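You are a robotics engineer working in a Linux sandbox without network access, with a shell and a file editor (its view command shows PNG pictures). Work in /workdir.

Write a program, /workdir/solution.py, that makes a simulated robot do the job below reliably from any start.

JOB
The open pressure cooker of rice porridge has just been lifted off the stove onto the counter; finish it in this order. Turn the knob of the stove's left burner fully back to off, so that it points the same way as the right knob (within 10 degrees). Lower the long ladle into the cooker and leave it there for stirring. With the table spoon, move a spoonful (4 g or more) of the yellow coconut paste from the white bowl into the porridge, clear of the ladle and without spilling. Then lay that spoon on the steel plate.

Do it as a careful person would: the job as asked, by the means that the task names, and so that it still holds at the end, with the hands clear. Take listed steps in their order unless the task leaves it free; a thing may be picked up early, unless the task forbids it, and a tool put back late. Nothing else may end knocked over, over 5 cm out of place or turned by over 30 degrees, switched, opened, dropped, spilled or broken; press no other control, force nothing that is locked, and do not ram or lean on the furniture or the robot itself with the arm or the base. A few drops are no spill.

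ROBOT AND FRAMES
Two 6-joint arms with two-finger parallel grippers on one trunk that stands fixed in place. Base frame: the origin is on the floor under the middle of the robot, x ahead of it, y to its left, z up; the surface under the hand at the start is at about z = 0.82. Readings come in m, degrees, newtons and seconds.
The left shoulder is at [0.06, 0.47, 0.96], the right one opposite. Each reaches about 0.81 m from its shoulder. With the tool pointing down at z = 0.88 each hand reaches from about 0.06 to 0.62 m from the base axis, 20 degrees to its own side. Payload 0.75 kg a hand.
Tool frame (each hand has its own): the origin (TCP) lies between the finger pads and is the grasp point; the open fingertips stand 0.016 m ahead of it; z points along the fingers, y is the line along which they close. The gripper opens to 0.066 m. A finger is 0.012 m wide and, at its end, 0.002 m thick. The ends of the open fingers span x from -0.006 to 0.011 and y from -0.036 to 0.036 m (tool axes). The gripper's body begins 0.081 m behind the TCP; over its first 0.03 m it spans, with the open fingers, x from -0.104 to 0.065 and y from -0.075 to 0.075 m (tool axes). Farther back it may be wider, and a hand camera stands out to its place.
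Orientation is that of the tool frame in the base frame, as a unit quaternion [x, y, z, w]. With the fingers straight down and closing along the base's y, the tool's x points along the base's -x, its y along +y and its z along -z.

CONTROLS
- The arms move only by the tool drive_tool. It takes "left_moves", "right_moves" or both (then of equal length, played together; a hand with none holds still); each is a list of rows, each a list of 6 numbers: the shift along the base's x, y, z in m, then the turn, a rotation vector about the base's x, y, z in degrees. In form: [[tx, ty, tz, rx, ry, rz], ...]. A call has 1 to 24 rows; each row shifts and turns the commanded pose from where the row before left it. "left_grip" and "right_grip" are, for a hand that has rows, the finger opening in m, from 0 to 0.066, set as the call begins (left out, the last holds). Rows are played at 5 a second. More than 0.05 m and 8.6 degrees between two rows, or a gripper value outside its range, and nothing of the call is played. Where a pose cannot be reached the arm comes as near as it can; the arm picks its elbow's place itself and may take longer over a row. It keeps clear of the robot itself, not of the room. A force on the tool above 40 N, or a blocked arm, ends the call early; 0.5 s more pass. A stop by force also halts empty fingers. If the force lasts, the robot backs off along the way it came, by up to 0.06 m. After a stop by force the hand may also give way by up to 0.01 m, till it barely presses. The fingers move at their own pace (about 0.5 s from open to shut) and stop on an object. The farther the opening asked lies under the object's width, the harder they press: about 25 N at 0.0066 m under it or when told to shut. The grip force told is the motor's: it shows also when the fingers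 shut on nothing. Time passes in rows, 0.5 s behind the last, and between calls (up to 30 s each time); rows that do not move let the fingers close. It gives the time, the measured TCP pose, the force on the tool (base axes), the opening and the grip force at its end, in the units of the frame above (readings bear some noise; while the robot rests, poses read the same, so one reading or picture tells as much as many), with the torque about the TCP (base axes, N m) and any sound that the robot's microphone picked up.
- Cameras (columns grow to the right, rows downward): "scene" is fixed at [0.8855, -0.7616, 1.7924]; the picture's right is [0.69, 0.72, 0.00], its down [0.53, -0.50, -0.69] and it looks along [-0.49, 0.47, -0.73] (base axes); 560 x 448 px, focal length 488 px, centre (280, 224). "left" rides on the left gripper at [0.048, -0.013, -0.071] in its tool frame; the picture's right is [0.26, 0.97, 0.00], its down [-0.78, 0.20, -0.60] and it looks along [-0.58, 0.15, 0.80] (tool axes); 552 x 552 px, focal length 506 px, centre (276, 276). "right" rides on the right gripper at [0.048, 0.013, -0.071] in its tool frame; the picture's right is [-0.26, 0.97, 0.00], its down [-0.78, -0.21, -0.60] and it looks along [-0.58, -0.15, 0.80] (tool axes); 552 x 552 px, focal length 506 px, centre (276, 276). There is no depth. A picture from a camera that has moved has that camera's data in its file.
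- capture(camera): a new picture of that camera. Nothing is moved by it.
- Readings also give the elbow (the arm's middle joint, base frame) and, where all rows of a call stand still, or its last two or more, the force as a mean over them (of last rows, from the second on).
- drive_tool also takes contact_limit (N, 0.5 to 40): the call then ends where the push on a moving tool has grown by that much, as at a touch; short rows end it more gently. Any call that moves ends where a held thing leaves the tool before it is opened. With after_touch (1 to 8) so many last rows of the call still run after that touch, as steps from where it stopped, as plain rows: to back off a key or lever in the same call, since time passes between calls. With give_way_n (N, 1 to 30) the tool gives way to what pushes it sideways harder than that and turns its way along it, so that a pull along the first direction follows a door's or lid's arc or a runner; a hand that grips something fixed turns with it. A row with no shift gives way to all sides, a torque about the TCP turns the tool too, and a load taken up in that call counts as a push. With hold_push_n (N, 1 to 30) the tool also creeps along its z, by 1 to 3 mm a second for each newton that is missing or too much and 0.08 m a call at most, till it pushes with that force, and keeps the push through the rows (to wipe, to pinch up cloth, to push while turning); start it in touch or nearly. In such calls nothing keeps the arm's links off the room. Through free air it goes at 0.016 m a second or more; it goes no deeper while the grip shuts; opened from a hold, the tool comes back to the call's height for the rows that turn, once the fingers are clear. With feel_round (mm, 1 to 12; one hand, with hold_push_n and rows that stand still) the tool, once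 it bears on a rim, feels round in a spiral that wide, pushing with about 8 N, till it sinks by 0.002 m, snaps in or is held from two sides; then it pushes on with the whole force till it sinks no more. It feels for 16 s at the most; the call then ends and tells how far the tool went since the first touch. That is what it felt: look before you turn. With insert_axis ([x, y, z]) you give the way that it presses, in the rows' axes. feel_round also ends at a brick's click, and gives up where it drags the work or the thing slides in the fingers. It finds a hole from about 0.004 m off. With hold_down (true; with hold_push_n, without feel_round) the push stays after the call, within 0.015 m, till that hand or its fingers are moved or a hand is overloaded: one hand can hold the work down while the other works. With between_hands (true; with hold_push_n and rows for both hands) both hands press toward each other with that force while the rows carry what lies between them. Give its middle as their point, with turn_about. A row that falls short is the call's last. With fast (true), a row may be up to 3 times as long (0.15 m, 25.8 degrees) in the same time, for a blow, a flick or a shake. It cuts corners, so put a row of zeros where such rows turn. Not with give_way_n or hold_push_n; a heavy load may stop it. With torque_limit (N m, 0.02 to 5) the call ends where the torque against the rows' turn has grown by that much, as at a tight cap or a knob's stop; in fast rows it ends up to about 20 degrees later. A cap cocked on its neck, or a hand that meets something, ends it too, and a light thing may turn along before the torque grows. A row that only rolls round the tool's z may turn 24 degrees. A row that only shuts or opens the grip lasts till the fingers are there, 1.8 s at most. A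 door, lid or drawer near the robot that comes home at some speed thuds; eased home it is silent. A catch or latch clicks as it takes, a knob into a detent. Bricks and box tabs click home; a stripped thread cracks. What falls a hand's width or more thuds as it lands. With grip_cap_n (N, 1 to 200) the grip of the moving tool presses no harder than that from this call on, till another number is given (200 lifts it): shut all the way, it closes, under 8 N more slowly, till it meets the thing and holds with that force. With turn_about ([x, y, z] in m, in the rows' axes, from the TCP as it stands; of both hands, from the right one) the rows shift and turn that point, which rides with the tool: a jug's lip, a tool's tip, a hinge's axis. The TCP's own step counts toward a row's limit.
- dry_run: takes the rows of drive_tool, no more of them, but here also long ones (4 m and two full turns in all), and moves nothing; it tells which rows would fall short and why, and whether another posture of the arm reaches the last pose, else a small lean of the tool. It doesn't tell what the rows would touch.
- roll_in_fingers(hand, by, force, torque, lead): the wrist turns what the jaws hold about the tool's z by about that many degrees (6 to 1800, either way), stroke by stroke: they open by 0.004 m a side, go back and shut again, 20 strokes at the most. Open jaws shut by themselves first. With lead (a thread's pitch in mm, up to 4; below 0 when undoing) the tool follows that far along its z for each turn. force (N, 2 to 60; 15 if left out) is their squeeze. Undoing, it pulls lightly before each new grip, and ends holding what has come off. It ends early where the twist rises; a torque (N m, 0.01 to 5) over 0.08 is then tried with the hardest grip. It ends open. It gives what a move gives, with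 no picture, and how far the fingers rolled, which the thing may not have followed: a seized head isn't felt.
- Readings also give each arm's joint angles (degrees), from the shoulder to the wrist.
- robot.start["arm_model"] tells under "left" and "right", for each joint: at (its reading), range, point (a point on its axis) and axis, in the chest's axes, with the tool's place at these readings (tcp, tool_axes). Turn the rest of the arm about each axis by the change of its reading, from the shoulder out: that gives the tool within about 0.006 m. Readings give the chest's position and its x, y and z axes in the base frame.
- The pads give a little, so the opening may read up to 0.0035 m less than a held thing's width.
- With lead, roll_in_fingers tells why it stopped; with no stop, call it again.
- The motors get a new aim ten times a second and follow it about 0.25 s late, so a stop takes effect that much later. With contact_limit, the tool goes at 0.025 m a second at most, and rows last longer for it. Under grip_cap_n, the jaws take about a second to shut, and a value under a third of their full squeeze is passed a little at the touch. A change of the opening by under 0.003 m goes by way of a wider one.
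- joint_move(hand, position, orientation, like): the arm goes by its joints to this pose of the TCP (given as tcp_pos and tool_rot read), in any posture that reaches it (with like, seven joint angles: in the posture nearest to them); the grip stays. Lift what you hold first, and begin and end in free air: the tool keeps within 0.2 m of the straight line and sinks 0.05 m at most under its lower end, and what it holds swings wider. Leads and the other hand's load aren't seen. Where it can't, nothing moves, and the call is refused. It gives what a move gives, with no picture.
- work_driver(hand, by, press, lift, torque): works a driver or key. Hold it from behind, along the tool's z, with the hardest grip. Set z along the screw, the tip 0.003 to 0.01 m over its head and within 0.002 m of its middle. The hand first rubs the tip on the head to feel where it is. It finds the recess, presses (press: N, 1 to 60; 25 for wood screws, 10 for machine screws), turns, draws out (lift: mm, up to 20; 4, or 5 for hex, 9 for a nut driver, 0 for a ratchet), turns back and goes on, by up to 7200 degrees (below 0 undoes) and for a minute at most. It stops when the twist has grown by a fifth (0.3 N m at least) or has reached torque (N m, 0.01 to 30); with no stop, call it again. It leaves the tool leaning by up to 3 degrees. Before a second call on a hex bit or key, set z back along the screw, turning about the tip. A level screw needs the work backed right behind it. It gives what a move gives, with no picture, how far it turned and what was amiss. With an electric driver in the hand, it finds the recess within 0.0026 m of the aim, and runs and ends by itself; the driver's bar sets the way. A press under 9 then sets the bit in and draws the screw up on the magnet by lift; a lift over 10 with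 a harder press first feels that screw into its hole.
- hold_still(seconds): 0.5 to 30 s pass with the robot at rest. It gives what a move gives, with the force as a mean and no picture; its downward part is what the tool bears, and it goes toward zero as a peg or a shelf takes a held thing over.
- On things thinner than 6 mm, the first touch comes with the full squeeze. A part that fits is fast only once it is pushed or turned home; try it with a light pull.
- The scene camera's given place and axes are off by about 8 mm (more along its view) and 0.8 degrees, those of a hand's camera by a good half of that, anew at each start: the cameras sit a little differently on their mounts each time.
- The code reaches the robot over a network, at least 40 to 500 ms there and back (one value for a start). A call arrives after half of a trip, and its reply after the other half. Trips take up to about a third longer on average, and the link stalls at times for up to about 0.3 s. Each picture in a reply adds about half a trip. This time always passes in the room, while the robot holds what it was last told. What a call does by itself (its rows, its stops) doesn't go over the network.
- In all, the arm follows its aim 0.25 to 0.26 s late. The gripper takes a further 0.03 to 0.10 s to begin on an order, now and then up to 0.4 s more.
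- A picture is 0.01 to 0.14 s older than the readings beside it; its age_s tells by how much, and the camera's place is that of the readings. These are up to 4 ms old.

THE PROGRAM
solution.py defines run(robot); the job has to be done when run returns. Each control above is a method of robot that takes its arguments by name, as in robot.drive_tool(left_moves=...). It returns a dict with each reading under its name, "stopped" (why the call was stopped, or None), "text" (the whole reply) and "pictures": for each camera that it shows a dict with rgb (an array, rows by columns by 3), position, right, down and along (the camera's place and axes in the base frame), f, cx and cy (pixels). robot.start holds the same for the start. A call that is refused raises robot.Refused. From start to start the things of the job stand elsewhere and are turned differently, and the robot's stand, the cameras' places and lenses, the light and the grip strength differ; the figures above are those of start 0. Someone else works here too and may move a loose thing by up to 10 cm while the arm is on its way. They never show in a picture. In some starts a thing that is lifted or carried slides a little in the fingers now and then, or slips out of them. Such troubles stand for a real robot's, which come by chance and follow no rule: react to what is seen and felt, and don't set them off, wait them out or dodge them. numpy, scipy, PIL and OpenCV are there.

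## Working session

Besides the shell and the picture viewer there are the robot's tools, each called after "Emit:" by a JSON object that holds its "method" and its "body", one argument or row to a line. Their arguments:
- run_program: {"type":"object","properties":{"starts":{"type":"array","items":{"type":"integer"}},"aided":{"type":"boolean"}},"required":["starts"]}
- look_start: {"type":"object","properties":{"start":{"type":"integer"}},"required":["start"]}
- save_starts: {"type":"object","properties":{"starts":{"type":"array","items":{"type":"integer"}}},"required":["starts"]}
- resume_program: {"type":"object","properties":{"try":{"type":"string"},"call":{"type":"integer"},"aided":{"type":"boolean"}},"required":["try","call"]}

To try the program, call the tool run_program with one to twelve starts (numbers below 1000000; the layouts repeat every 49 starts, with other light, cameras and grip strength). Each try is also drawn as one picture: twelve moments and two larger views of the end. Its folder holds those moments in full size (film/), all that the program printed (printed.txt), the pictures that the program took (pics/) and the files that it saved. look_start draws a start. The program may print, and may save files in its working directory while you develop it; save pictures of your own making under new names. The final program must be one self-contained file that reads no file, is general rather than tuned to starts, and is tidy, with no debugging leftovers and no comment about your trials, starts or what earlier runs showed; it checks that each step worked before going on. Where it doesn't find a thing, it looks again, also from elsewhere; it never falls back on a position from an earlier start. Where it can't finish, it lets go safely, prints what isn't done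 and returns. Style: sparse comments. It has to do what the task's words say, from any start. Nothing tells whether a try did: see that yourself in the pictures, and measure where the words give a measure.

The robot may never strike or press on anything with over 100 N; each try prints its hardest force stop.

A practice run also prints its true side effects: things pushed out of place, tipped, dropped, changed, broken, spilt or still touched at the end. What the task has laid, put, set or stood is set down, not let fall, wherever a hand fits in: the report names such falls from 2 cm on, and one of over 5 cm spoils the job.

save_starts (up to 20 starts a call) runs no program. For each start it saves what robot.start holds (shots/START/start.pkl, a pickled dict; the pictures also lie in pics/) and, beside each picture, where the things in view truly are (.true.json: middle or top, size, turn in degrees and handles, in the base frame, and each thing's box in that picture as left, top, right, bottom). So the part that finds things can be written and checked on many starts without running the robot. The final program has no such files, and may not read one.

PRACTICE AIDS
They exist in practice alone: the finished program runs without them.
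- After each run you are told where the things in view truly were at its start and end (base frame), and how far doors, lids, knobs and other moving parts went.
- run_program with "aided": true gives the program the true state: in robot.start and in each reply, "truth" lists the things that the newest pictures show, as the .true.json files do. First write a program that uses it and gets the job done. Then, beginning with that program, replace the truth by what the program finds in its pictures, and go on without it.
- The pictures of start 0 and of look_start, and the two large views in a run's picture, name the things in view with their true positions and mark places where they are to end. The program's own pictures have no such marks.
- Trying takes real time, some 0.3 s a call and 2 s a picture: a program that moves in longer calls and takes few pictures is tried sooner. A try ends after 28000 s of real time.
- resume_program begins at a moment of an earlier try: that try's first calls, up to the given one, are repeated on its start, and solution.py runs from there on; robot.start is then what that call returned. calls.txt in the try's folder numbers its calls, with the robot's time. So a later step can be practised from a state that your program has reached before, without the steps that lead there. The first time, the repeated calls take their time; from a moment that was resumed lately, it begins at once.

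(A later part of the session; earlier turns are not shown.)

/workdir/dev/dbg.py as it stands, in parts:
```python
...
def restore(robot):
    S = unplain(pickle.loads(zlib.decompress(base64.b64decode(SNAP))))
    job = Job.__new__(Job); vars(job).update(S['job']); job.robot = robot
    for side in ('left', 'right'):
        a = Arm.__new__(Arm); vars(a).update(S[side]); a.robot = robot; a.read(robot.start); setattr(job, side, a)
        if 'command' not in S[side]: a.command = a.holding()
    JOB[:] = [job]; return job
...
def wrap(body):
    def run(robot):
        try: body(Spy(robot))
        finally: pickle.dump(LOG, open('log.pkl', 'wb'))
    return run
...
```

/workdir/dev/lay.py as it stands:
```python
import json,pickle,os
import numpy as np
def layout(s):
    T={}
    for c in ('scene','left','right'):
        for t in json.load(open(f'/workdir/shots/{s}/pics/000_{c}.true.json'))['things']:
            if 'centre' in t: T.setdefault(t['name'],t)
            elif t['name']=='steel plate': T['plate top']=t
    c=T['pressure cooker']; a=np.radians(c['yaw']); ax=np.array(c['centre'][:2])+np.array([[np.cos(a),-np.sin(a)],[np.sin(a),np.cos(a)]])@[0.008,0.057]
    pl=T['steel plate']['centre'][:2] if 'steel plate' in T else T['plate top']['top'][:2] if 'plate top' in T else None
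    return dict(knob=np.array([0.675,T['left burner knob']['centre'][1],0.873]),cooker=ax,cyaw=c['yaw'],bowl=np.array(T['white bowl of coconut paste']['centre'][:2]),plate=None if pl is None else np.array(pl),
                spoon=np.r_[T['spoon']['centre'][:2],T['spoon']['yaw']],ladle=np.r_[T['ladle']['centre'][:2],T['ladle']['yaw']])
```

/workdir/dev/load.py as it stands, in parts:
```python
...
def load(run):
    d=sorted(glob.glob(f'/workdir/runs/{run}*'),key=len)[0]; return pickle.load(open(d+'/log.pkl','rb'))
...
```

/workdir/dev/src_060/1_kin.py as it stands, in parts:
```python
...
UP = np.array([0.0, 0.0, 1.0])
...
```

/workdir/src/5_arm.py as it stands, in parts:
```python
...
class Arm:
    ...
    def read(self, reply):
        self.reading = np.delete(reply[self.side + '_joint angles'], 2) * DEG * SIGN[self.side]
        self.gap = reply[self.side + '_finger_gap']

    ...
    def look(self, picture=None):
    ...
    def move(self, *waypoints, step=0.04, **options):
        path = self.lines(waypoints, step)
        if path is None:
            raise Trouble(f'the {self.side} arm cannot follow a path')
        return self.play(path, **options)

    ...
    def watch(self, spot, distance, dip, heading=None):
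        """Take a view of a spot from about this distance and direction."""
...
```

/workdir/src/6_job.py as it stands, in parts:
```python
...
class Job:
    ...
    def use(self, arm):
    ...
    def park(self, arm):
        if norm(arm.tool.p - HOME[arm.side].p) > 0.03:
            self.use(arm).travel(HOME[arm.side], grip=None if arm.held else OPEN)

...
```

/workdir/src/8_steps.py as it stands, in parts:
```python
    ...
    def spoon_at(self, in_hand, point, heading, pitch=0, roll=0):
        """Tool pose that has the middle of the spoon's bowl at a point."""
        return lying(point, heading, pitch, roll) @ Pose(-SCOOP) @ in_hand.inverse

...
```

View /workdir/runs/061_start66/film/01_17s.png

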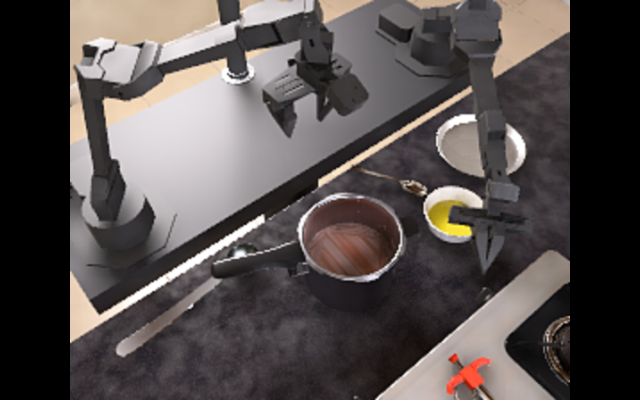

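```bash
cd /workdir; for d in runs/056* runs/059* runs/060*; do echo $(basename $d) $(grep -E '^ (g|fl|tip) ' $d/printed.txt | sed 's/#[0-9]*//' | tr -d '\n'); done; cat dev/t22.py; cat dev/t21.py
```

```text
056_start18 g 6.0 tip r 59 off ladle 58 z 38 fl 331 fl 526
056_start21 g 5.1 tip r 61 off ladle 63 z 32 fl 536 fl 571
056_start34 g 5.1 tip r 56 off ladle 57 z 34 fl 411 fl 542
056_start35 g 6.0 tip r 56 off ladle 55 z 37 fl 288 fl 621
056_start36 g 8.0 tip r 59 off ladle 57 z 34 fl 421 fl 508
056_start37 g 13.4 tip r 56 off ladle 52 z 33 fl 459 fl 573
056_start38 g 6.0 tip r 55 off ladle 58 z 35 fl 589 fl 445
056_start39 g 13.4 tip r 57 off ladle 59 z 38 fl 783 fl 762
056_start5 g 5.1 tip r 60 off ladle 57 z 35 fl 222 fl 396
056_start6 g 4.3 g 15.0 tip r 56 off ladle 55 z 33 fl 328 fl 424
059_start10 g 4.3 g 9.2 tip r 57 off ladle 57 z 37 fl 523 fl 411
059_start11 g 4.3 g 11.9 tip r 59 off ladle 59 z 39 fl 563 fl 550
059_start12 g 0.7 g 0.7 g 10.5 tip r 58 off ladle 60 z 42 fl 630 fl 879
059_start13 g 4.3 g 0.7 g 16.8 tip r 54 off ladle 55 z 32 fl 482 fl 579
059_start14 g 4.3 g 0.7 g 11.9 tip r 56 off ladle 54 z 38 fl 467 fl 656
059_start15 g 6.9 tip r 55 off ladle 53 z 34 fl 440 fl 410
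059_start16 g 6.9 tip r 56 off ladle 51 z 35 fl 29 fl 691
059_start17
059_start20 g 11.9 tip r 54 off ladle 52 z 32 fl 432 fl 484
059_start7 g 11.9 tip r 58 off ladle 58 z 34 fl 515 fl 546
059_start8 g 5.1 tip r 59 off ladle 59 z 36 fl 506 fl 623
059_start9 g 6.9 tip r 61 off ladle 59 z 40 fl 269 fl 603
060_start0 g 6.9 tip r 59 off ladle 43 z 37 fl 237 fl 420
060_start1 g 11.9 tip r 55 off ladle 57 z 31 fl 626 fl 416
060_start12 g 10.5 tip r 59 off ladle 59 z 39 fl 569 fl 897
060_start17 g 4.3 g 6.9 tip r 57 off ladle 55 z 38 fl 592 fl 442
060_start2 g 13.4 tip r 57 off ladle 57 z 37 fl 618 fl 642
060_start3 g 9.2 tip r 60 off ladle 59 z 37 fl 381 fl 530
060_start4 g 5.1 tip r 58 off ladle 61 z 39 fl 599 fl 324
exec(open('/workdir/dev/load.py').read())
# crops round the spoon's scoop in right-camera pictures: t22.py run:i,j [run...]
ims=[]
for a in sys.argv[1:]:
  run,idx=a.split(':'); L=load(run)
  for i in map(int,idx.split(',')):
        r=L[i][2]; t=[t for t in r['truth'] if t['name']=='spoon'][0]
        v=View(r['pictures']['right']); c=v.project(lying(t['centre'],t['yaw'],t['tilt'] if t['tilt']<60 else 0)@[.062,0,.004]); k=1.7
        M=np.array([[k,0,160-k*c[0]],[0,k,150-k*c[1]]])
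        ims.append(label(cv2.warpAffine(canvas(v,1),M,(320,220),flags=cv2.INTER_CUBIC)[::-1,::-1].copy(),f"{run} {i} tilt {t['tilt']}"))
sheet(ims,4,320)
exec(open('/workdir/dev/load.py').read())
# usage: t21.py run:i,j,k run:i ...  [cols size]
ims=[]; A=[a for a in sys.argv[1:] if ':' in a]; B=[int(a) for a in sys.argv[1:] if ':' not in a] or [4,400]
for a in A:
    run,idx=a.split(':'); L=load(run)
    for i in map(int,idx.split(',')):
        while L[i][0]!='capture': i+=1
        for side,pic in L[i][2]['pictures'].items(): ims.append(label(canvas(View(pic))[::-1,::-1].copy(),f"{run} {i} {side[0]}"))
sheet(ims,*B)
```

```bash
cd /workdir; ls -t dev/*.py dev/*.txt | head -100 | tr '\n' ' '; echo; for f in dev/x7.py dev/x8.py dev/x9.py dev/x10.py dev/x5.py; do echo "== $f"; cat $f; done; cat dev/t58.py; cat dev/res.py; ls
```

```text
dev/t63.py dev/t62.py dev/clean_061.py dev/e2.py dev/t61.py dev/t60.py dev/t59.py dev/t58.py dev/t57.py dev/b.txt dev/a.txt dev/mock.py dev/t56.py dev/t55.py dev/t22.py dev/x11.py dev/dbg.py dev/t54.py dev/t53.py dev/t52.py dev/t51.py dev/t35.py dev/e1.py dev/t42.py dev/p1.py dev/t50.py dev/t49.py dev/t48.py dev/t47.py dev/t46.py dev/t45.py dev/t44.py dev/load.py dev/t43.py dev/t41.py dev/t40.py dev/t38.py dev/x6.py dev/t37.py dev/t36.py dev/t34.py dev/t33.py dev/t32.py dev/t31.py dev/t30.py dev/t24.py dev/t29.py dev/wedge.py dev/x1.py dev/t25.py dev/t28.py dev/x10.py dev/t27.py dev/t26.py dev/t23.py dev/x9.py dev/x8.py dev/x7.py dev/res.py dev/t21.py dev/t20.py dev/t19.py dev/t18.py dev/x5.py dev/t17.py dev/t8.py dev/x4.py dev/x3.py dev/t16.py dev/t15.py dev/t14.py dev/t13.py dev/t12.py dev/t11.py dev/t10.py dev/t9.py dev/x2.py dev/t4.py dev/t5.py dev/t7.py dev/t6.py dev/t3.py dev/t2.py dev/t1.py dev/b4.py dev/lay.py dev/e9.py dev/b3.py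 dev/b2.py dev/b1.py dev/a7.py dev/e8.py dev/a6.py dev/e7.py dev/e6.py dev/a5.py dev/e5.py dev/e4.py dev/e3.py dev/xarm.py 
== dev/x7.py
_play2 = Arm.play = _play
def body(robot):
    job = restore(robot); arm = job.left
    arm.survey(arm.look_past(), 'bowl'); job.right.look()
    h = (arm.tool @ arm.in_hand).heading
    def at(s, z, p): return job.spoon_at(arm.in_hand, arm.places['bowl'] + (toward(h) * s + UP * z) * MM, h, p)
    def piv(): e = arm.tool @ arm.in_hand; return round(TRUE['spoon']['tilt'] - abs(np.degrees(np.arccos(e.R[2, 2]))))
    job.use(job.right).watch(arm.places['bowl'] + UP * 0.05, 0.27, 50)
    stroke = [(-23, -24, 44), (-14, -27, 40), (0, -29, 33), (12, -30, 27)]
    arm.move(at(-20, 26, 40), at(-23, 1, 44), step=0.02); r = []
    for part in (stroke, [(13, -22, 20), (14, -10, 12), (14, 8, 3), (8, 30, 0), (0, 70, 0)]):
        arm.move(*[at(*w) for w in part], step=0.005); r.append(piv())
    print(r); job.right.look()
    c = arm.in_hand.inverse @ TIP
    arm.in_hand = arm.in_hand @ Pose(c, ry(r[-1] * DEG)) @ Pose(-c)
    for p in (15, 22, 30, 38, 46):
        arm.move(at(-10, 70, p), rest=10); arm.move(at(0, 70, 8)); job.right.look()
run = wrap(body)
== dev/x8.py
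_play2 = Arm.play = _play
def body(robot):
    job = Job(robot); arm = job.use(job.left); job.left.assume('knob', [0.675, 0.02], 0.02)
    job.find_vessel(arm, 'bowl'); thing = job.find_utensil(arm, 'spoon'); place = thing
    def piv(): e = arm.tool @ arm.in_hand; return round(TRUE['spoon']['tilt'] - abs(np.degrees(np.arccos(e.R[2, 2]))))
    for x, dip in ((-48, 50), (-20, 50), (-35, 50), (-60, 50), (-42, 62)):
        for _ in range(3):
            if not arm.held:
                thing = job.find_utensil(arm, 'spoon', place.p)
                job.take(arm, 'spoon', thing, job.best_grasp(arm, thing, [(0, grasp(x * MM, dip))]))
        if not arm.held: print(x, 'no grasp'); continue
        e = arm.tool @ arm.in_hand; tx = round(((arm.in_hand.inverse @ TIP)[0] - (e.inverse @ TRUE['spoon']['centre'])[0]) * 1e3); r = [piv()]
        up = arm.tool
        for k in (0.02, 0.045):
            robot.drive_tool(left_moves=[[0, 0, k, 0, 0, 0], [0] * 6, [0, 0, -k, 0, 0, 0], [0] * 6] * 5); r.append(piv())
        robot.drive_tool(left_moves=[[0, 0, 0.12, 0, 0, 0], [0] * 6, [0, 0, -0.12, 0, 0, 0], [0] * 6] * 3 + [[0] * 6] * 3, fast=True); r.append(piv())
        print(x, tx, dip, arm.gap, LOG[-1][2]['left_gripper_force'], r)
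        job.put_down(arm, place)
run = wrap(body)
== dev/x9.py
def body(robot):
    job = Job(robot); job.turn_knob_off(); arm = job.left
    job.find_vessel(arm, 'bowl', 0.3); job.pick_up(arm, 'spoon')
    arm.travel(job.planned(job.scooping_way, 'bowl')[0])
    job.use(job.right).watch(arm.places['bowl'] + UP * 0.05, 0.27, 50)
    arm.survey(arm.look_past(), 'bowl'); print('resume at', len(LOG) - 1)
    way = job.planned(job.scooping_way, 'bowl')
    arm.move(*way[1:3], step=0.015); arm.settle(way[2]); arm.move(*way[3:], step=0.007)
    arm.move(way[-1] + UP * 0.04); job.right.look()
run = wrap(body)
== dev/x10.py
def body(robot):
    job = Job(robot); arm = job.left
    job.find_knob()
    posture, angles = job.knob_posture()
    arm.travel(job.dial_view(*angles))
    seen = arm.survey(arm.look(), 'knob').get('knob')
    posture, angles = job.knob_posture()
    print(angles, (posture / DEG).round(), 'clear', round(arm.clearance(posture, 0, False) * 1e3), 'seen-place', (seen.p - arm.places['knob']) * 1e3)
    y, more = -12 + 8 * np.tan(max(angles[0], -50) * DEG), 0
    down = [(-29, y + 2, 28), (-19, y, 18), (-19, y, 6), (-19, y, -6), (-20, y, -10 - more), (-23, y, 12), (-29, y + 2, 32), (-30, 14, 33), (-29, 34, 32)]
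    across = [(-26, 33, 29), (-20, 32, 18), (-17, 30, 9), (-16, 25, 8), (-16, 11, 11), (-21, -3 - more, 13), (-34, 2, 20)]
    for i, point in enumerate(down + across):
        q = arm.with_tips_at(posture, arm.places['knob'] + np.array(point) * MM)
        arm.play(arm.sweep(arm.joints, q), grip=0, free=False)
        if i in (1, 2, 3, 4, 11, 12, 13, 14):
            arm.look()
            print(np.round(point), (arm.tool @ TIP - arm.places['knob']) * 1e3 - point, TRUE['left burner knob']['now'], end=' | ')
        if i == 4: robot.capture(camera='scene'); job.right.look()
    for k in range(5):
        pass
run = wrap(body)
== dev/x5.py
def body(robot):
    job = Job(robot); L, R = job.left, job.right
    L.mind(R)
    L.survey(L.watch(L.places['bowl'], 0.25, 55), 'bowl', 'knob')
    L.survey(L.watch(L.places['cooker'], 0.33, 45), 'cooker')
    thing = job.find(L, 'spoon')
    hold, out = job.best_grasp(L, thing, job.spoon_grasps())
    print(job.take(L, 'spoon', thing, hold, out), L.gap)
    def rep(s):
        e = L.tool @ L.in_hand; t = TRUE['spoon']; print(s, len(LOG) - 1, np.array(t['centre']) * 1e3 - e @ [0, 0, 0.009] * 1e3, t['yaw'] - round(e.heading), t['tilt'], round(-np.degrees(np.arcsin(e.R[2, 0]))), (np.array(TRUE['white bowl of coconut paste']['centre']) * 1e3))
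        LOG[-1][2]['in_hand'] = (L.in_hand.p, L.in_hand.R); LOG[-1][2]['state'] = L.state.copy(); LOG[-1][2]['tag'] = s
    h = -42; u = rz(h * DEG)[:, 0]
    def at(s, z, p, y=0): return job.spoon_at(np.r_[(L.places['bowl'] + rz(h * DEG) @ [s, y, 0] * MM)[:2], z * MM + 0.8], h, p)
    long = [(-24, 80, 45), (-24, 55, 45), (-14, 52, 40), (0, 50, 33), (16, 49, 26)]
    up = [(17, 57, 21), (16, 69, 14), (12, 87, 5), (5, 110, 0)]
    variants = [long + up, long + [(12, 75, 25), (-20, 80, 40)] + long + up, [(-24, 80, 45), (-24, 52, 45), (-14, 48, 40), (0, 46, 32), (18, 46, 25)] + up,
                [(-8, 80, 40), (-8, 52, 38), (0, 49, 33), (16, 49, 26), (16, 49, 26), (16, 49, 26)] + up]
    for k, v in enumerate(variants):
        L.travel(at(-10, 150, 20)); L.survey(L.look(), 'bowl')
        if not k: R.mind(L); R.watch(L.places['bowl'] + UP * 0.03, 0.22, 30, 55); L.mind(R)
        L.move(at(-20, 105, 40), at(*v[0]), step=0.015); L.settle(at(*v[0]))
        L.move(*[at(*w) for w in v[1:]], step=0.007); L.look(); R.look(); rep(f'out {k}')
        if k == 3: break
        if not k: park = R.tool
        R.mind(L); R.travel(Pose([0.25, -0.2, 1.1], pointing(30, 70))); L.mind(R)
        way = job.tipping_way(np.r_[L.places['cooker'][:2] + 0.052 * rz(150 * DEG)[:2, 0], 0.995])
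        L.move(at(0, 205, 0), way[0] + UP * 0.01, step=0.025); L.move(*way, rest=3); R.look(); rep('tipped'); L.move(*way[::-1]); L.look()
        L.travel(at(-10, 150, 20)); R.mind(L); R.travel(park)
run = wrap(body)
exec(open('/workdir/dev/load.py').read())
ims=[]
for o in pickle.load(open('lumps2.pkl','rb')):
    v=View(dict(rgb=o['rgb'],right=[1,0,0],down=[0,1,0],along=[0,0,1],f=o['f'],cx=o['centre'][0]+.5,cy=o['centre'][1]+.5),Pose(*o['pose'])); v.free=np.float32(o['free']); s=Pose(*o['spoon'])
    g=lump_grams(v,s,o['bowl']); window=Pose(s@SCOOP-v.pose.R@[.04,.03,0],v.pose.R)
    im=v.flatten(v.rgb,window,MM/2.5,(200,150)).astype(np.uint8)[::-1,::-1].copy()
    cv2.putText(im,f"{o['run'][1:3]}.{o['run'][9:]}.{o['i']} {g:.1f} {o['w'] or ''}",(2,13),0,.5,(0,255,255),2); ims.append((g,im))
ims.sort(key=lambda e:e[0]); sheet([i for g,i in ims],8,200)
# usage: res.py run call script  -> solution.py that restores the job's state at that call
exec(open('/workdir/dev/load.py').read())
import base64,zlib
run,call,script=sys.argv[1],int(sys.argv[2]),sys.argv[3]; L=load(run)
if 'snap' in L[call][2]: S=L[call][2]['snap']
else:
    S={'job':{'in_cooker':np.zeros((0,4)),'ladle_heading':50}}
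    for side in SIGN:
        a=Arm(Fake(L),side); d={k:v for k,v in vars(a).items() if k not in('robot','command')}; d['mount']=('Pose',a.mount.p,a.mount.R); d['trust']=.3; S[side]=d
    d=S['left']; r=L[call][2]; d['state']=r['state']; d['in_hand']=('Pose',)+r['in_hand']; d['held']='spoon'; d['sliding']=r['wanted'][2]
    d['doubt']=np.diag(np.r_[np.diag(d['doubt'])[:10]*.2,[.005**2]*8])
    d['places']={n:np.r_[d['state'][10+2*i:12+2*i],HEIGHT[n]] for i,n in enumerate(LANDMARKS)}
src=''.join(open(f).read() for f in sorted(glob.glob('/workdir/src/[0-8]*.py')))+open('/workdir/dev/dbg.py').read()
open('/workdir/solution.py','w').write(src+f"\nSNAP = {base64.b64encode(zlib.compress(pickle.dumps(S)))!r}\n"+open(f'/workdir/dev/{script}.py').read())
__pycache__
dev
pics
runs
shots
solution.py
src
start0
```

```bash
cd /workdir; cat runs/060_start4/printed.txt; cat runs/059_start8/printed.txt; python3 - <<'EOF'
exec(open('/workdir/dev/load.py').read())
L=load('060_start4')
seen=set()
for n,k,r in L:
    for t in r.get('truth',[]):
        key=(t['name'],tuple(t))
        if key not in seen: seen.add(key); print(t)
import pickle
o=pickle.load(open('lumps2.pkl','rb'))
print([(x['run'],x['i'],x['w']) for x in o])
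EOF
```

```text
 leans True #35 40 vs 49.0 37
 g 5.1 #62
 tip r 58 off ladle 61 z 39
 fl 599 #72
 fl 324 #82
[8, 35, 72, 82]
Trying again: the ladle has slipped from the fingers.
 leans False #30 50 vs 94.0 10
 ladle #36 None
 upturned ladle #36 [0.7 9.4 8.1] 2.5 s0.99/0.82
 upturned ladle #38 [-3.7 32.7 -4.1] 1.2 s0.81/0.74
 upturned ladle #41 [ 0.  10.7 -0.8] -0.1 s0.75/0.55
 leans True #58 44 vs 51.0 35
 g 5.1 #99
 tip r 59 off ladle 59 z 36
 fl 506 #109
 fl 623 #119
[8, 58, 109, 119]
{'name': 'left burner knob', 'centre': [0.666, 0.02, 0.873], 'handles': [[0.656, 0.02, 0.873]], 'moves': 'turns', 'axis': [-1.0, 0.0, 0.0], 'pivot': [0.674, 0.02, 0.873], 'now': 90.0, 'shut_open': [0.0, 180.0]}
{'name': 'ladle', 'centre': [0.298, -0.397, 0.825], 'size': [0.318, 0.068, 0.05], 'yaw': -89.0, 'tilt': 10, 'foot_top_z': [0.774, 0.876]}
{'name': 'pressure cooker', 'centre': [0.507, -0.201, 0.89], 'size': [0.215, 0.367, 0.14], 'yaw': 7.0, 'tilt': 0, 'foot_top_z': [0.82, 0.96]}
{'name': 'spoon', 'centre': [0.31, 0.113, 0.829], 'size': [0.189, 0.039, 0.018], 'yaw': -125.0, 'tilt': 0, 'foot_top_z': [0.82, 0.838], 'handles': [[0.325, 0.135, 0.828]]}
{'name': 'white bowl of coconut paste', 'centre': [0.469, 0.092, 0.85], 'size': [0.132, 0.132, 0.059], 'yaw': 5.0, 'tilt': 0, 'foot_top_z': [0.82, 0.879]}
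{'name': 'steel plate', 'top': [0.352, 0.372, 0.821], 'size': [0.116, 0.116], 'yaw': 156.0}
{'name': 'steel plate', 'centre': [0.352, 0.372, 0.83], 'size': [0.208, 0.208, 0.02], 'yaw': 156.0, 'tilt': 0, 'foot_top_z': [0.82, 0.84]}
{'name': 'lighter button', 'centre': [0.716, -0.132, 0.916], 'moves': 'slides', 'axis': [1.0, -0.07, 0.0], 'now': -0.0, 'shut_open': [0.0, 0.014]}
{'name': 'gas lighter', 'centre': [0.805, -0.139, 0.915], 'size': [0.099, 0.149, 0.022], 'yaw': -94.0, 'tilt': 0, 'foot_top_z': [0.904, 0.926]}
{'name': 'pressure weight', 'centre': [0.735, 0.265, 0.837], 'size': [0.029, 0.029, 0.035], 'yaw': -90.0, 'tilt': 0, 'foot_top_z': [0.82, 0.855]}
{'name': 'left burner head', 'centre': [0.844, 0.05, 0.914], 'size': [0.089, 0.088, 0.018], 'yaw': -90.0, 'tilt': 0, 'foot_top_z': [0.905, 0.923]}
{'name': 'left pan support', 'centre': [0.844, 0.05, 0.919], 'size': [0.206, 0.206, 0.028], 'yaw': -90.0, 'tilt': 0, 'foot_top_z': [0.905, 0.933]}
{'name': 'gas stove', 'centre': [0.824, -0.147, 0.867], 'size': [0.663, 0.296, 0.094], 'yaw': -90.0, 'tilt': 0, 'foot_top_z': [0.82, 0.914]}
{'name': 'right burner knob', 'centre': [0.666, -0.291, 0.873], 'handles': [[0.656, -0.291, 0.873]], 'moves': 'turns', 'axis': [-1.0, 0.0, 0.0], 'pivot': [0.674, -0.291, 0.873], 'now': 0.0, 'shut_open': [0.0, 180.0]}
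{'name': 'right burner head', 'centre': [0.843, -0.321, 0.914], 'size': [0.089, 0.088, 0.018], 'yaw': -90.0, 'tilt': 0, 'foot_top_z': [0.905, 0.923]}
{'name': 'right pan support', 'centre': [0.843, -0.321, 0.919], 'size': [0.206, 0.206, 0.028], 'yaw': -90.0, 'tilt': 0, 'foot_top_z': [0.905, 0.933]}
{'name': 'steel bowl', 'centre': [0.585, 0.51, 0.845], 'size': [0.132, 0.132, 0.051], 'yaw': -90.0, 'tilt': 0, 'foot_top_z': [0.82, 0.871]}Traceback (most recent call last):
  File "<stdin>", line 9, in <module>
FileNotFoundError: [Errno 2] No such file or directory: 'lumps2.pkl'
```

```bash
cd /workdir; grep -H ' g ' runs/060*/printed.txt runs/059*/printed.txt | tr '\n' ';'; cat > dev/x12.py <<'EOF'
def body(robot):
    job = restore(robot); arm = job.left; job.right.look()
    job.park(job.right); job.use(arm)
    arm.places['cooker'] = np.array([0.42, 0.22, 0.94]); del arm.places['bowl']; arm.handle = 90; arm.obstacles = np.zeros((0, 4))
    spot = np.array([0.33, 0.1, 1.0]); h = -50
    way = [job.spoon_at(arm.in_hand, spot, h, 10, roll) for roll in (0, 25, 50, 80, 115)]
    arm.move(arm.tool + UP * 0.05, way[0], step=0.02)
    arm.move(*way[1:], step=0.02, rest=4); arm.move(*way[::-1])
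    job.use(job.right).watch(spot - UP * 0.08, 0.3, 50)
run = wrap(body)
EOF
python3 dev/res.py 060_start4 62 x12
```

```text
runs/060_start0/printed.txt: g 6.9 #104;runs/060_start1/printed.txt: g 11.9 #70;runs/060_start12/printed.txt: g 10.5 #61;runs/060_start17/printed.txt: g 4.3 #62;runs/060_start17/printed.txt: g 6.9 #73;runs/060_start2/printed.txt: g 13.4 #63;runs/060_start3/printed.txt: g 9.2 #124;runs/060_start4/printed.txt: g 5.1 #62;runs/059_start10/printed.txt: g 4.3 #59;runs/059_start10/printed.txt: g 9.2 #68;runs/059_start11/printed.txt: g 4.3 #59;runs/059_start11/printed.txt: g 11.9 #68;runs/059_start12/printed.txt: g 0.7 #67;runs/059_start12/printed.txt: g 0.7 #76;runs/059_start12/printed.txt: g 10.5 #109;runs/059_start13/printed.txt: g 4.3 #77;runs/059_start13/printed.txt: g 0.7 #86;runs/059_start13/printed.txt: g 16.8 #95;runs/059_start14/printed.txt: g 4.3 #60;runs/059_start14/printed.txt: g 0.7 #69;runs/059_start14/printed.txt: g 11.9 #78;runs/059_start15/printed.txt: g 6.9 #67;runs/059_start16/printed.txt: g 6.9 #61;runs/059_start20/printed.txt: g 11.9 #79;runs/059_start7/printed.txt: g 11.9 #59;runs/059_start8/printed.txt: g 5.1 #99;runs/059_start9/printed.txt: g 6.9 #61;
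```

Emit:
{"method": "resume_program", "body": {
  "try": "060_start4",
  "call": 62,
  "aided": true
}}

```text
start 4: the program ran to its end; ended at 114 s after 7 calls; force stops 0; side effects: spilled 8 ml or g; paste spoon is still touched; something was spilt; picture: runs/062_start4/film.png
truly, at the start (base frame, m): left burner knob middle [0.666, 0.02, 0.873], turned to 90.0 degrees (shut 0.0, open 180.0); ladle middle [0.298, -0.397, 0.825], turned -89.0 degrees; pressure cooker middle [0.507, -0.201, 0.89], turned 7.0 degrees; spoon middle [0.31, 0.113, 0.829], turned -125.0 degrees; white bowl of coconut paste middle [0.469, 0.092, 0.85], turned 5.0 degrees; steel plate top [0.352, 0.372, 0.821], turned 156.0 degrees; steel plate middle [0.352, 0.372, 0.83], turned 156.0 degrees
truly, at the end (base frame, m): left burner knob middle [0.666, 0.02, 0.873], turned to -0.0 degrees (shut 0.0, open 180.0); ladle middle [0.473, -0.188, 0.927], turned -131.0 degrees; pressure cooker middle [0.507, -0.201, 0.89], turned 7.0 degrees; spoon middle [0.292, 0.146, 1.008], turned -49.0 degrees; white bowl of coconut paste middle [0.47, 0.091, 0.85], turned 5.0 degrees; steel plate top [0.352, 0.372, 0.821], turned 156.0 degrees; steel plate middle [0.352, 0.372, 0.83], turned 156.0 degrees
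truly, parts that move: left burner knob turns from 0 (shut) to 180 (open) degrees: 90 at the start, -0 to 90 on the way, -0 at the end; lighter button slides from 0 (shut) to 14 (open) mm: -0 at the start, -0 to -0 on the way, -0 at the end; right burner knob turns from 0 (shut) to 180 (open) degrees: 0 at the start, 0 to 0 on the way, 0 at the end
 tip r 297 off ladle 294 z 43
```

```bash
cd /workdir; grep -H ' g 5.1' runs/056*/printed.txt; python3 dev/res.py 059_start8 99 x12
```

```text
runs/056_start21/printed.txt: g 5.1 #67
runs/056_start34/printed.txt: g 5.1 #59
runs/056_start5/printed.txt: g 5.1 #72
```

Emit:
{"method": "resume_program", "body": {
  "try": "059_start8",
  "call": 99,
  "aided": true
}}

```text
start 8: the program ran to its end; ended at 180 s after 7 calls; force stops 0; side effects: spilled 8 ml or g; paste spoon is still touched; something was spilt; picture: runs/063_start8/film.png
truly, at the start (base frame, m): left burner knob middle [0.666, 0.02, 0.873], turned to 90.0 degrees (shut 0.0, open 180.0); ladle middle [0.298, -0.397, 0.825], turned -89.0 degrees; pressure cooker middle [0.432, -0.177, 0.89], turned 0.0 degrees; spoon middle [0.254, 0.007, 0.829], turned 87.0 degrees; white bowl of coconut paste middle [0.491, 0.121, 0.85], turned 32.0 degrees; steel plate top [0.339, 0.408, 0.821], turned -153.0 degrees
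truly, at the end (base frame, m): left burner knob middle [0.666, 0.02, 0.873], turned to -0.0 degrees (shut 0.0, open 180.0); ladle middle [0.408, -0.159, 0.925], turned -129.0 degrees; pressure cooker middle [0.432, -0.177, 0.89], turned 0.0 degrees; spoon middle [0.29, 0.151, 1.009], turned -49.0 degrees; white bowl of coconut paste middle [0.491, 0.121, 0.85], turned 32.0 degrees; steel plate top [0.339, 0.408, 0.821], turned -153.0 degrees; steel plate middle [0.339, 0.408, 0.83], turned -153.0 degrees
truly, parts that move: left burner knob turns from 0 (shut) to 180 (open) degrees: 90 at the start, -0 to 90 on the way, -0 at the end; lighter button slides from 0 (shut) to 14 (open) mm: -0 at the start, -0 to -0 on the way, -0 at the end; right burner knob turns from 0 (shut) to 180 (open) degrees: 0 at the start, 0 to 0 on the way, 0 at the end; left store cupboard door turns from 0 (shut) to 108 (open) degrees: 0 at the start, 0 to 0 on the way, 0 at the end
 tip r 248 off ladle 228 z 41
```

```bash
cd /workdir; cat src/*.py > solution.py; cmp solution.py dev/clean_061.py && echo same
```

```text
same
```

Emit:
{"method": "run_program", "body": {
  "starts": [166,169,172,173,174,175,209,210,253,262,235,298]
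}}

```text
start 166: the program ran to its end; ended at 140 s after 89 calls; force stops 1, the hardest at 40 N; side effects: none; picture: runs/064_start166/film.png
truly, at the start (base frame, m): left burner knob middle [0.666, 0.02, 0.873], turned to 90.0 degrees (shut 0.0, open 180.0); ladle middle [0.298, -0.397, 0.825], turned -89.0 degrees; pressure cooker middle [0.432, -0.177, 0.89], turned 0.0 degrees; spoon middle [0.303, 0.177, 0.829], turned -67.0 degrees; white bowl of coconut paste middle [0.48, 0.109, 0.85], turned -72.0 degrees; steel plate top [0.355, 0.42, 0.821], turned 103.0 degrees
truly, at the end (base frame, m): left burner knob middle [0.666, 0.02, 0.873], turned to -0.0 degrees (shut 0.0, open 180.0); ladle middle [0.403, -0.161, 0.927], turned -131.0 degrees; pressure cooker middle [0.432, -0.177, 0.89], turned 0.0 degrees; spoon middle [0.355, 0.422, 0.838], turned -69.0 degrees; white bowl of coconut paste middle [0.483, 0.106, 0.85], turned -71.0 degrees; steel plate top [0.356, 0.42, 0.821], turned 103.0 degrees; steel plate middle [0.356, 0.42, 0.83], turned 103.0 degrees; steel bowl middle [0.585, 0.51, 0.845], turned -90.0 degrees
truly, parts that move: left burner knob turns from 0 (shut) to 180 (open) degrees: 90 at the start, -0 to 90 on the way, -0 at the end; lighter button slides from 0 (shut) to 14 (open) mm: -0 at the start, -0 to -0 on the way, -0 at the end; right burner knob turns from 0 (shut) to 180 (open) degrees: 0 at the start, 0 to 0 on the way, 0 at the end

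start 169: the program ran to its end; ended at 147 s after 92 calls; force stops 0; side effects: none; picture: runs/064_start169/film.png
truly, at the start (base frame, m): left burner knob middle [0.666, 0.07, 0.873], turned to 90.0 degrees (shut 0.0, open 180.0); ladle middle [0.298, -0.347, 0.825], turned -89.0 degrees; pressure cooker middle [0.432, -0.127, 0.89], turned 0.0 degrees; spoon middle [0.315, 0.212, 0.829], turned -118.0 degrees; white bowl of coconut paste middle [0.483, 0.163, 0.85], turned 96.0 degrees; steel plate top [0.336, 0.44, 0.821], turned -171.0 degrees; steel plate middle [0.336, 0.44, 0.83], turned -171.0 degrees
truly, at the end (base frame, m): left burner knob middle [0.666, 0.07, 0.873], turned to -0.0 degrees (shut 0.0, open 180.0); ladle middle [0.403, -0.113, 0.928], turned -131.0 degrees; pressure cooker middle [0.432, -0.127, 0.89], turned 0.0 degrees; spoon middle [0.338, 0.445, 0.839], turned -69.0 degrees; white bowl of coconut paste middle [0.486, 0.161, 0.85], turned 95.0 degrees; steel plate top [0.336, 0.44, 0.821], turned -171.0 degrees; steel plate middle [0.336, 0.44, 0.83], turned -171.0 degrees; steel bowl middle [0.585, 0.56, 0.845], turned -90.0 degrees
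truly, parts that move: left burner knob turns from 0 (shut) to 180 (open) degrees: 90 at the start, -0 to 90 on the way, -0 at the end; lighter button slides from 0 (shut) to 14 (open) mm: -0 at the start, -0 to -0 on the way, -0 at the end; right burner knob turns from 0 (shut) to 180 (open) degrees: 0 at the start, 0 to 0 on the way, 0 at the end

start 172: the program ran to its end; ended at 143 s after 82 calls; force stops 0; side effects: none; picture: runs/064_start172/film.png
truly, at the start (base frame, m): left burner knob middle [0.666, 0.02, 0.873], turned to 90.0 degrees (shut 0.0, open 180.0); ladle middle [0.298, -0.397, 0.825], turned -89.0 degrees; pressure cooker middle [0.432, -0.177, 0.89], turned 0.0 degrees; spoon middle [0.293, 0.12, 0.829], turned -89.0 degrees; white bowl of coconut paste middle [0.474, 0.098, 0.85], turned 98.0 degrees; steel plate top [0.352, 0.428, 0.821], turned 55.0 degrees
truly, at the end (base frame, m): left burner knob middle [0.666, 0.02, 0.873], turned to -0.0 degrees (shut 0.0, open 180.0); ladle middle [0.402, -0.163, 0.928], turned -132.0 degrees; pressure cooker middle [0.432, -0.177, 0.89], turned 0.0 degrees; spoon middle [0.347, 0.429, 0.836], turned -69.0 degrees; white bowl of coconut paste middle [0.474, 0.098, 0.85], turned 98.0 degrees; steel plate top [0.352, 0.428, 0.821], turned 54.0 degrees; steel plate middle [0.352, 0.428, 0.83], turned 54.0 degrees; steel bowl middle [0.585, 0.51, 0.845], turned -90.0 degrees
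truly, parts that move: left burner knob turns from 0 (shut) to 180 (open) degrees: 90 at the start, -0 to 90 on the way, -0 at the end; lighter button slides from 0 (shut) to 14 (open) mm: -0 at the start, -0 to -0 on the way, -0 at the end; right burner knob turns from 0 (shut) to 180 (open) degrees: 0 at the start, 0 to 0 on the way, 0 at the end

start 173: the program ran to its end; ended at 142 s after 85 calls; force stops 0; side effects: none; picture: runs/064_start173/film.png
truly, at the start (base frame, m): left burner knob middle [0.666, 0.02, 0.873], turned to 90.0 degrees (shut 0.0, open 180.0); ladle middle [0.298, -0.397, 0.825], turned -89.0 degrees; pressure cooker middle [0.432, -0.177, 0.89], turned 0.0 degrees; spoon middle [0.251, 0.129, 0.829], turned -94.0 degrees; white bowl of coconut paste middle [0.5, 0.132, 0.85], turned -151.0 degrees; steel plate top [0.327, 0.444, 0.821], turned -64.0 degrees
truly, at the end (base frame, m): left burner knob middle [0.666, 0.02, 0.873], turned to -0.0 degrees (shut 0.0, open 180.0); ladle middle [0.399, -0.16, 0.928], turned -133.0 degrees; pressure cooker middle [0.432, -0.177, 0.89], turned 0.0 degrees; spoon middle [0.326, 0.445, 0.837], turned -70.0 degrees; white bowl of coconut paste middle [0.501, 0.131, 0.85], turned -151.0 degrees; steel plate top [0.327, 0.444, 0.821], turned -64.0 degrees; steel plate middle [0.327, 0.444, 0.83], turned -64.0 degrees; steel bowl middle [0.585, 0.51, 0.845], turned -90.0 degrees
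truly, parts that move: left burner knob turns from 0 (shut) to 180 (open) degrees: 90 at the start, -0 to 90 on the way, -0 at the end; lighter button slides from 0 (shut) to 14 (open) mm: -0 at the start, -0 to -0 on the way, -0 at the end; right burner knob turns from 0 (shut) to 180 (open) degrees: 0 at the start, 0 to 0 on the way, 0 at the end

start 174: the program ran to its end; ended at 148 s after 93 calls; force stops 0; side effects: none; picture: runs/064_start174/film.png
truly, at the start (base frame, m): left burner knob middle [0.666, 0.02, 0.873], turned to 90.0 degrees (shut 0.0, open 180.0); ladle middle [0.298, -0.397, 0.825], turned -89.0 degrees; pressure cooker middle [0.432, -0.177, 0.89], turned 0.0 degrees; spoon middle [0.294, 0.147, 0.829], turned -137.0 degrees; white bowl of coconut paste middle [0.494, 0.199, 0.85], turned 88.0 degrees; steel plate top [0.351, 0.424, 0.821], turned 152.0 degrees
truly, at the end (base frame, m): left burner knob middle [0.666, 0.02, 0.873], turned to -0.0 degrees (shut 0.0, open 180.0); ladle middle [0.403, -0.163, 0.928], turned -131.0 degrees; pressure cooker middle [0.432, -0.177, 0.89], turned 0.0 degrees; spoon middle [0.349, 0.425, 0.837], turned -70.0 degrees; white bowl of coconut paste middle [0.498, 0.197, 0.85], turned 87.0 degrees; steel plate top [0.351, 0.424, 0.821], turned 152.0 degrees; steel plate middle [0.351, 0.424, 0.83], turned 152.0 degrees; steel bowl middle [0.585, 0.51, 0.845], turned -90.0 degrees
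truly, parts that move: left burner knob turns from 0 (shut) to 180 (open) degrees: 90 at the start, -0 to 90 on the way, -0 at the end; lighter button slides from 0 (shut) to 14 (open) mm: -0 at the start, -0 to -0 on the way, -0 at the end; right burner knob turns from 0 (shut) to 180 (open) degrees: 0 at the start, 0 to 0 on the way, 0 at the end

start 175: the program ran to its end; ended at 158 s after 91 calls; force stops 0; side effects: none; picture: runs/064_start175/film.png
truly, at the start (base frame, m): left burner knob middle [0.666, 0.02, 0.873], turned to 90.0 degrees (shut 0.0, open 180.0); ladle middle [0.298, -0.397, 0.825], turned -89.0 degrees; pressure cooker middle [0.432, -0.177, 0.89], turned 0.0 degrees; spoon middle [0.262, 0.079, 0.829], turned -75.0 degrees; white bowl of coconut paste middle [0.498, 0.178, 0.85], turned -145.0 degrees; steel plate top [0.355, 0.452, 0.821], turned -91.0 degrees
truly, at the end (base frame, m): left burner knob middle [0.666, 0.02, 0.873], turned to -0.0 degrees (shut 0.0, open 180.0); ladle middle [0.402, -0.161, 0.927], turned -132.0 degrees; pressure cooker middle [0.432, -0.177, 0.89], turned 0.0 degrees; spoon middle [0.348, 0.449, 0.837], turned -69.0 degrees; white bowl of coconut paste middle [0.501, 0.175, 0.85], turned -145.0 degrees; steel plate top [0.355, 0.453, 0.821], turned -91.0 degrees; steel plate middle [0.355, 0.453, 0.83], turned -91.0 degrees; steel bowl middle [0.585, 0.51, 0.845], turned -90.0 degrees
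truly, parts that move: left burner knob turns from 0 (shut) to 180 (open) degrees: 90 at the start, -0 to 90 on the way, -0 at the end; lighter button slides from 0 (shut) to 14 (open) mm: -0 at the start, -0 to -0 on the way, -0 at the end; right burner knob turns from 0 (shut) to 180 (open) degrees: 0 at the start, 0 to 0 on the way, 0 at the end; right pot cupboard door turns from 0 (shut) to 108 (open) degrees: 0 at the start, 0 to 0 on the way, 0 at the end

start 209: the program ran to its end; ended at 214 s after 123 calls; force stops 0; side effects: none; picture: runs/064_start209/film.png
truly, at the start (base frame, m): left burner knob middle [0.666, 0.07, 0.873], turned to 90.0 degrees (shut 0.0, open 180.0); ladle middle [0.298, -0.347, 0.825], turned -89.0 degrees; pressure cooker middle [0.495, -0.164, 0.89], turned 5.0 degrees; spoon middle [0.276, 0.023, 0.829], turned 92.0 degrees; white bowl of coconut paste middle [0.409, 0.119, 0.85], turned -96.0 degrees; steel plate top [0.366, 0.467, 0.821], turned 157.0 degrees; steel plate middle [0.366, 0.467, 0.83], turned 157.0 degrees; steel bowl middle [0.58, 0.705, 0.845], turned -90.0 degrees; steel tumbler middle [0.56, 0.83, 0.866], turned -90.0 degrees
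truly, at the end (base frame, m): left burner knob middle [0.666, 0.07, 0.873], turned to -0.0 degrees (shut 0.0, open 180.0); ladle middle [0.46, -0.15, 0.928], turned -131.0 degrees; pressure cooker middle [0.495, -0.164, 0.89], turned 5.0 degrees; spoon middle [0.368, 0.469, 0.837], turned -69.0 degrees; white bowl of coconut paste middle [0.411, 0.117, 0.85], turned -96.0 degrees; steel plate top [0.366, 0.467, 0.821], turned 157.0 degrees; steel plate middle [0.366, 0.467, 0.83], turned 157.0 degrees; steel bowl middle [0.585, 0.56, 0.845], turned -90.0 degrees
truly, parts that move: left burner knob turns from 0 (shut) to 180 (open) degrees: 90 at the start, -0 to 90 on the way, -0 at the end; lighter button slides from 0 (shut) to 14 (open) mm: -0 at the start, -0 to -0 on the way, -0 at the end; right burner knob turns from 0 (shut) to 180 (open) degrees: 0 at the start, 0 to 0 on the way, 0 at the end; right pot cupboard door turns from 0 (shut) to 108 (open) degrees: 0 at the start, 0 to 0 on the way, 0 at the end
Trying again: the spoon has slipped from the fingers.

start 210: the program ran to its end; ended at 155 s after 88 calls; force stops 0; side effects: none; picture: runs/064_start210/film.png
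truly, at the start (base frame, m): left burner knob middle [0.666, 0.02, 0.873], turned to 90.0 degrees (shut 0.0, open 180.0); ladle middle [0.298, -0.397, 0.825], turned -89.0 degrees; pressure cooker middle [0.432, -0.177, 0.89], turned 0.0 degrees; spoon middle [0.242, 0.147, 0.829], turned 91.0 degrees; white bowl of coconut paste middle [0.487, 0.148, 0.85], turned -60.0 degrees; steel plate top [0.336, 0.398, 0.821], turned -118.0 degrees; steel plate middle [0.336, 0.398, 0.83], turned -118.0 degrees
truly, at the end (base frame, m): left burner knob middle [0.666, 0.02, 0.873], turned to -0.0 degrees (shut 0.0, open 180.0); ladle middle [0.401, -0.158, 0.926], turned -133.0 degrees; pressure cooker middle [0.432, -0.177, 0.89], turned 0.0 degrees; spoon middle [0.335, 0.399, 0.837], turned -69.0 degrees; white bowl of coconut paste middle [0.493, 0.143, 0.85], turned -61.0 degrees; steel plate top [0.336, 0.398, 0.821], turned -118.0 degrees; steel plate middle [0.336, 0.398, 0.83], turned -118.0 degrees; steel bowl middle [0.585, 0.51, 0.845], turned -90.0 degrees
truly, parts that move: left burner knob turns from 0 (shut) to 180 (open) degrees: 90 at the start, -0 to 90 on the way, -0 at the end; lighter button slides from 0 (shut) to 14 (open) mm: -0 at the start, -0 to -0 on the way, -0 at the end; right burner knob turns from 0 (shut) to 180 (open) degrees: 0 at the start, 0 to 0 on the way, 0 at the end; right pot cupboard door turns from 0 (shut) to 108 (open) degrees: 0 at the start, 0 to 0 on the way, 0 at the end

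start 253: the program ran to its end; ended at 188 s after 106 calls; force stops 0; side effects: none; picture: runs/064_start253/film.png
truly, at the start (base frame, m): left burner knob middle [0.666, 0.02, 0.873], turned to 90.0 degrees (shut 0.0, open 180.0); ladle middle [0.298, -0.397, 0.825], turned -89.0 degrees; pressure cooker middle [0.432, -0.177, 0.89], turned 0.0 degrees; spoon middle [0.254, 0.007, 0.829], turned 87.0 degrees; white bowl of coconut paste middle [0.491, 0.121, 0.85], turned 32.0 degrees; steel plate top [0.339, 0.408, 0.821], turned -153.0 degrees; steel plate middle [0.339, 0.408, 0.83], turned -153.0 degrees
truly, at the end (base frame, m): left burner knob middle [0.666, 0.02, 0.873], turned to -0.0 degrees (shut 0.0, open 180.0); ladle middle [0.4, -0.157, 0.926], turned -133.0 degrees; pressure cooker middle [0.432, -0.177, 0.89], turned 0.0 degrees; spoon middle [0.338, 0.414, 0.839], turned -69.0 degrees; white bowl of coconut paste middle [0.494, 0.119, 0.85], turned 31.0 degrees; steel plate top [0.339, 0.408, 0.821], turned -153.0 degrees; steel plate middle [0.339, 0.408, 0.83], turned -153.0 degrees; steel bowl middle [0.585, 0.51, 0.845], turned -90.0 degrees
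truly, parts that move: left burner knob turns from 0 (shut) to 180 (open) degrees: 90 at the start, -0 to 90 on the way, -0 at the end; lighter button slides from 0 (shut) to 14 (open) mm: -0 at the start, -0 to -0 on the way, -0 at the end; right burner knob turns from 0 (shut) to 180 (open) degrees: 0 at the start, 0 to 0 on the way, 0 at the end

start 262: the program ran to its end; ended at 152 s after 90 calls; force stops 0; side effects: none; picture: runs/064_start262/film.png
truly, at the start (base frame, m): left burner knob middle [0.666, -0.03, 0.873], turned to 90.0 degrees (shut 0.0, open 180.0); ladle middle [0.298, -0.447, 0.825], turned -89.0 degrees; pressure cooker middle [0.432, -0.227, 0.89], turned 0.0 degrees; spoon middle [0.312, 0.061, 0.829], turned 22.0 degrees; white bowl of coconut paste middle [0.496, 0.071, 0.85], turned -10.0 degrees; steel plate top [0.378, 0.302, 0.821], turned -11.0 degrees; steel plate middle [0.378, 0.302, 0.83], turned -11.0 degrees
truly, at the end (base frame, m): left burner knob middle [0.666, -0.03, 0.873], turned to -0.0 degrees (shut 0.0, open 180.0); ladle middle [0.404, -0.21, 0.926], turned -131.0 degrees; pressure cooker middle [0.432, -0.227, 0.89], turned 0.0 degrees; spoon middle [0.38, 0.302, 0.835], turned -70.0 degrees; white bowl of coconut paste middle [0.499, 0.075, 0.85], turned -16.0 degrees; steel plate top [0.378, 0.302, 0.821], turned -11.0 degrees; steel plate middle [0.378, 0.302, 0.83], turned -11.0 degrees; steel bowl middle [0.585, 0.46, 0.845], turned -90.0 degrees; right burner knob middle [0.666, -0.341, 0.873], turned to 0.0 degrees (shut 0.0, open 180.0)
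truly, parts that move: left burner knob turns from 0 (shut) to 180 (open) degrees: 90 at the start, -0 to 90 on the way, -0 at the end; lighter button slides from 0 (shut) to 14 (open) mm: -0 at the start, -0 to -0 on the way, -0 at the end; right burner knob turns from 0 (shut) to 180 (open) degrees: 0 at the start, 0 to 0 on the way, 0 at the end; right pot cupboard door turns from 0 (shut) to 108 (open) degrees: 0 at the start, 0 to 0 on the way, 0 at the end

start 235: the program ran to its end; ended at 202 s after 110 calls; force stops 0; side effects: none; picture: runs/064_start235/film.png
truly, at the start (base frame, m): left burner knob middle [0.666, -0.03, 0.873], turned to 90.0 degrees (shut 0.0, open 180.0); ladle middle [0.298, -0.447, 0.825], turned -89.0 degrees; pressure cooker middle [0.492, -0.289, 0.89], turned -5.0 degrees; spoon middle [0.296, 0.077, 0.829], turned 112.0 degrees; white bowl of coconut paste middle [0.472, 0.042, 0.85], turned -56.0 degrees; steel plate top [0.309, 0.315, 0.821], turned 84.0 degrees; steel plate middle [0.309, 0.315, 0.83], turned 84.0 degrees
truly, at the end (base frame, m): left burner knob middle [0.666, -0.03, 0.873], turned to -0.0 degrees (shut 0.0, open 180.0); ladle middle [0.471, -0.271, 0.925], turned -132.0 degrees; pressure cooker middle [0.492, -0.289, 0.89], turned -5.0 degrees; spoon middle [0.308, 0.315, 0.836], turned -71.0 degrees; white bowl of coconut paste middle [0.474, 0.04, 0.85], turned -56.0 degrees; steel plate top [0.309, 0.315, 0.821], turned 84.0 degrees; steel plate middle [0.309, 0.315, 0.83], turned 84.0 degrees; steel bowl middle [0.585, 0.46, 0.845], turned -90.0 degrees; right burner knob middle [0.666, -0.341, 0.873], turned to 0.0 degrees (shut 0.0, open 180.0)
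truly, parts that move: left burner knob turns from 0 (shut) to 180 (open) degrees: 90 at the start, -0 to 90 on the way, -0 at the end; lighter button slides from 0 (shut) to 14 (open) mm: -0 at the start, -0 to -0 on the way, -0 at the end; right burner knob turns from 0 (shut) to 180 (open) degrees: 0 at the start, 0 to 0 on the way, 0 at the end

start 298: the program ran to its end; ended at 126 s after 86 calls; force stops 0; side effects: none; picture: runs/064_start298/film.png
truly, at the start (base frame, m): left burner knob middle [0.666, 0.02, 0.873], turned to 90.0 degrees (shut 0.0, open 180.0); ladle middle [0.298, -0.397, 0.825], turned -89.0 degrees; pressure cooker middle [0.507, -0.201, 0.89], turned 7.0 degrees; spoon middle [0.31, 0.113, 0.829], turned -125.0 degrees; white bowl of coconut paste middle [0.469, 0.092, 0.85], turned 5.0 degrees; steel plate top [0.352, 0.372, 0.821], turned 156.0 degrees; steel plate middle [0.352, 0.372, 0.83], turned 156.0 degrees
truly, at the end (base frame, m): left burner knob middle [0.666, 0.02, 0.873], turned to -0.0 degrees (shut 0.0, open 180.0); ladle middle [0.475, -0.191, 0.928], turned -130.0 degrees; pressure cooker middle [0.507, -0.201, 0.89], turned 7.0 degrees; spoon middle [0.352, 0.373, 0.837], turned -70.0 degrees; white bowl of coconut paste middle [0.471, 0.09, 0.85], turned 6.0 degrees; steel plate top [0.352, 0.372, 0.821], turned 156.0 degrees; steel plate middle [0.352, 0.372, 0.83], turned 156.0 degrees; steel bowl middle [0.585, 0.51, 0.845], turned -90.0 degrees
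truly, parts that move: left burner knob turns from 0 (shut) to 180 (open) degrees: 90 at the start, -0 to 90 on the way, -0 at the end; lighter button slides from 0 (shut) to 14 (open) mm: -0 at the start, -0 to -0 on the way, -0 at the end; right burner knob turns from 0 (shut) to 180 (open) degrees: 0 at the start, 0 to 0 on the way, 0 at the end
```

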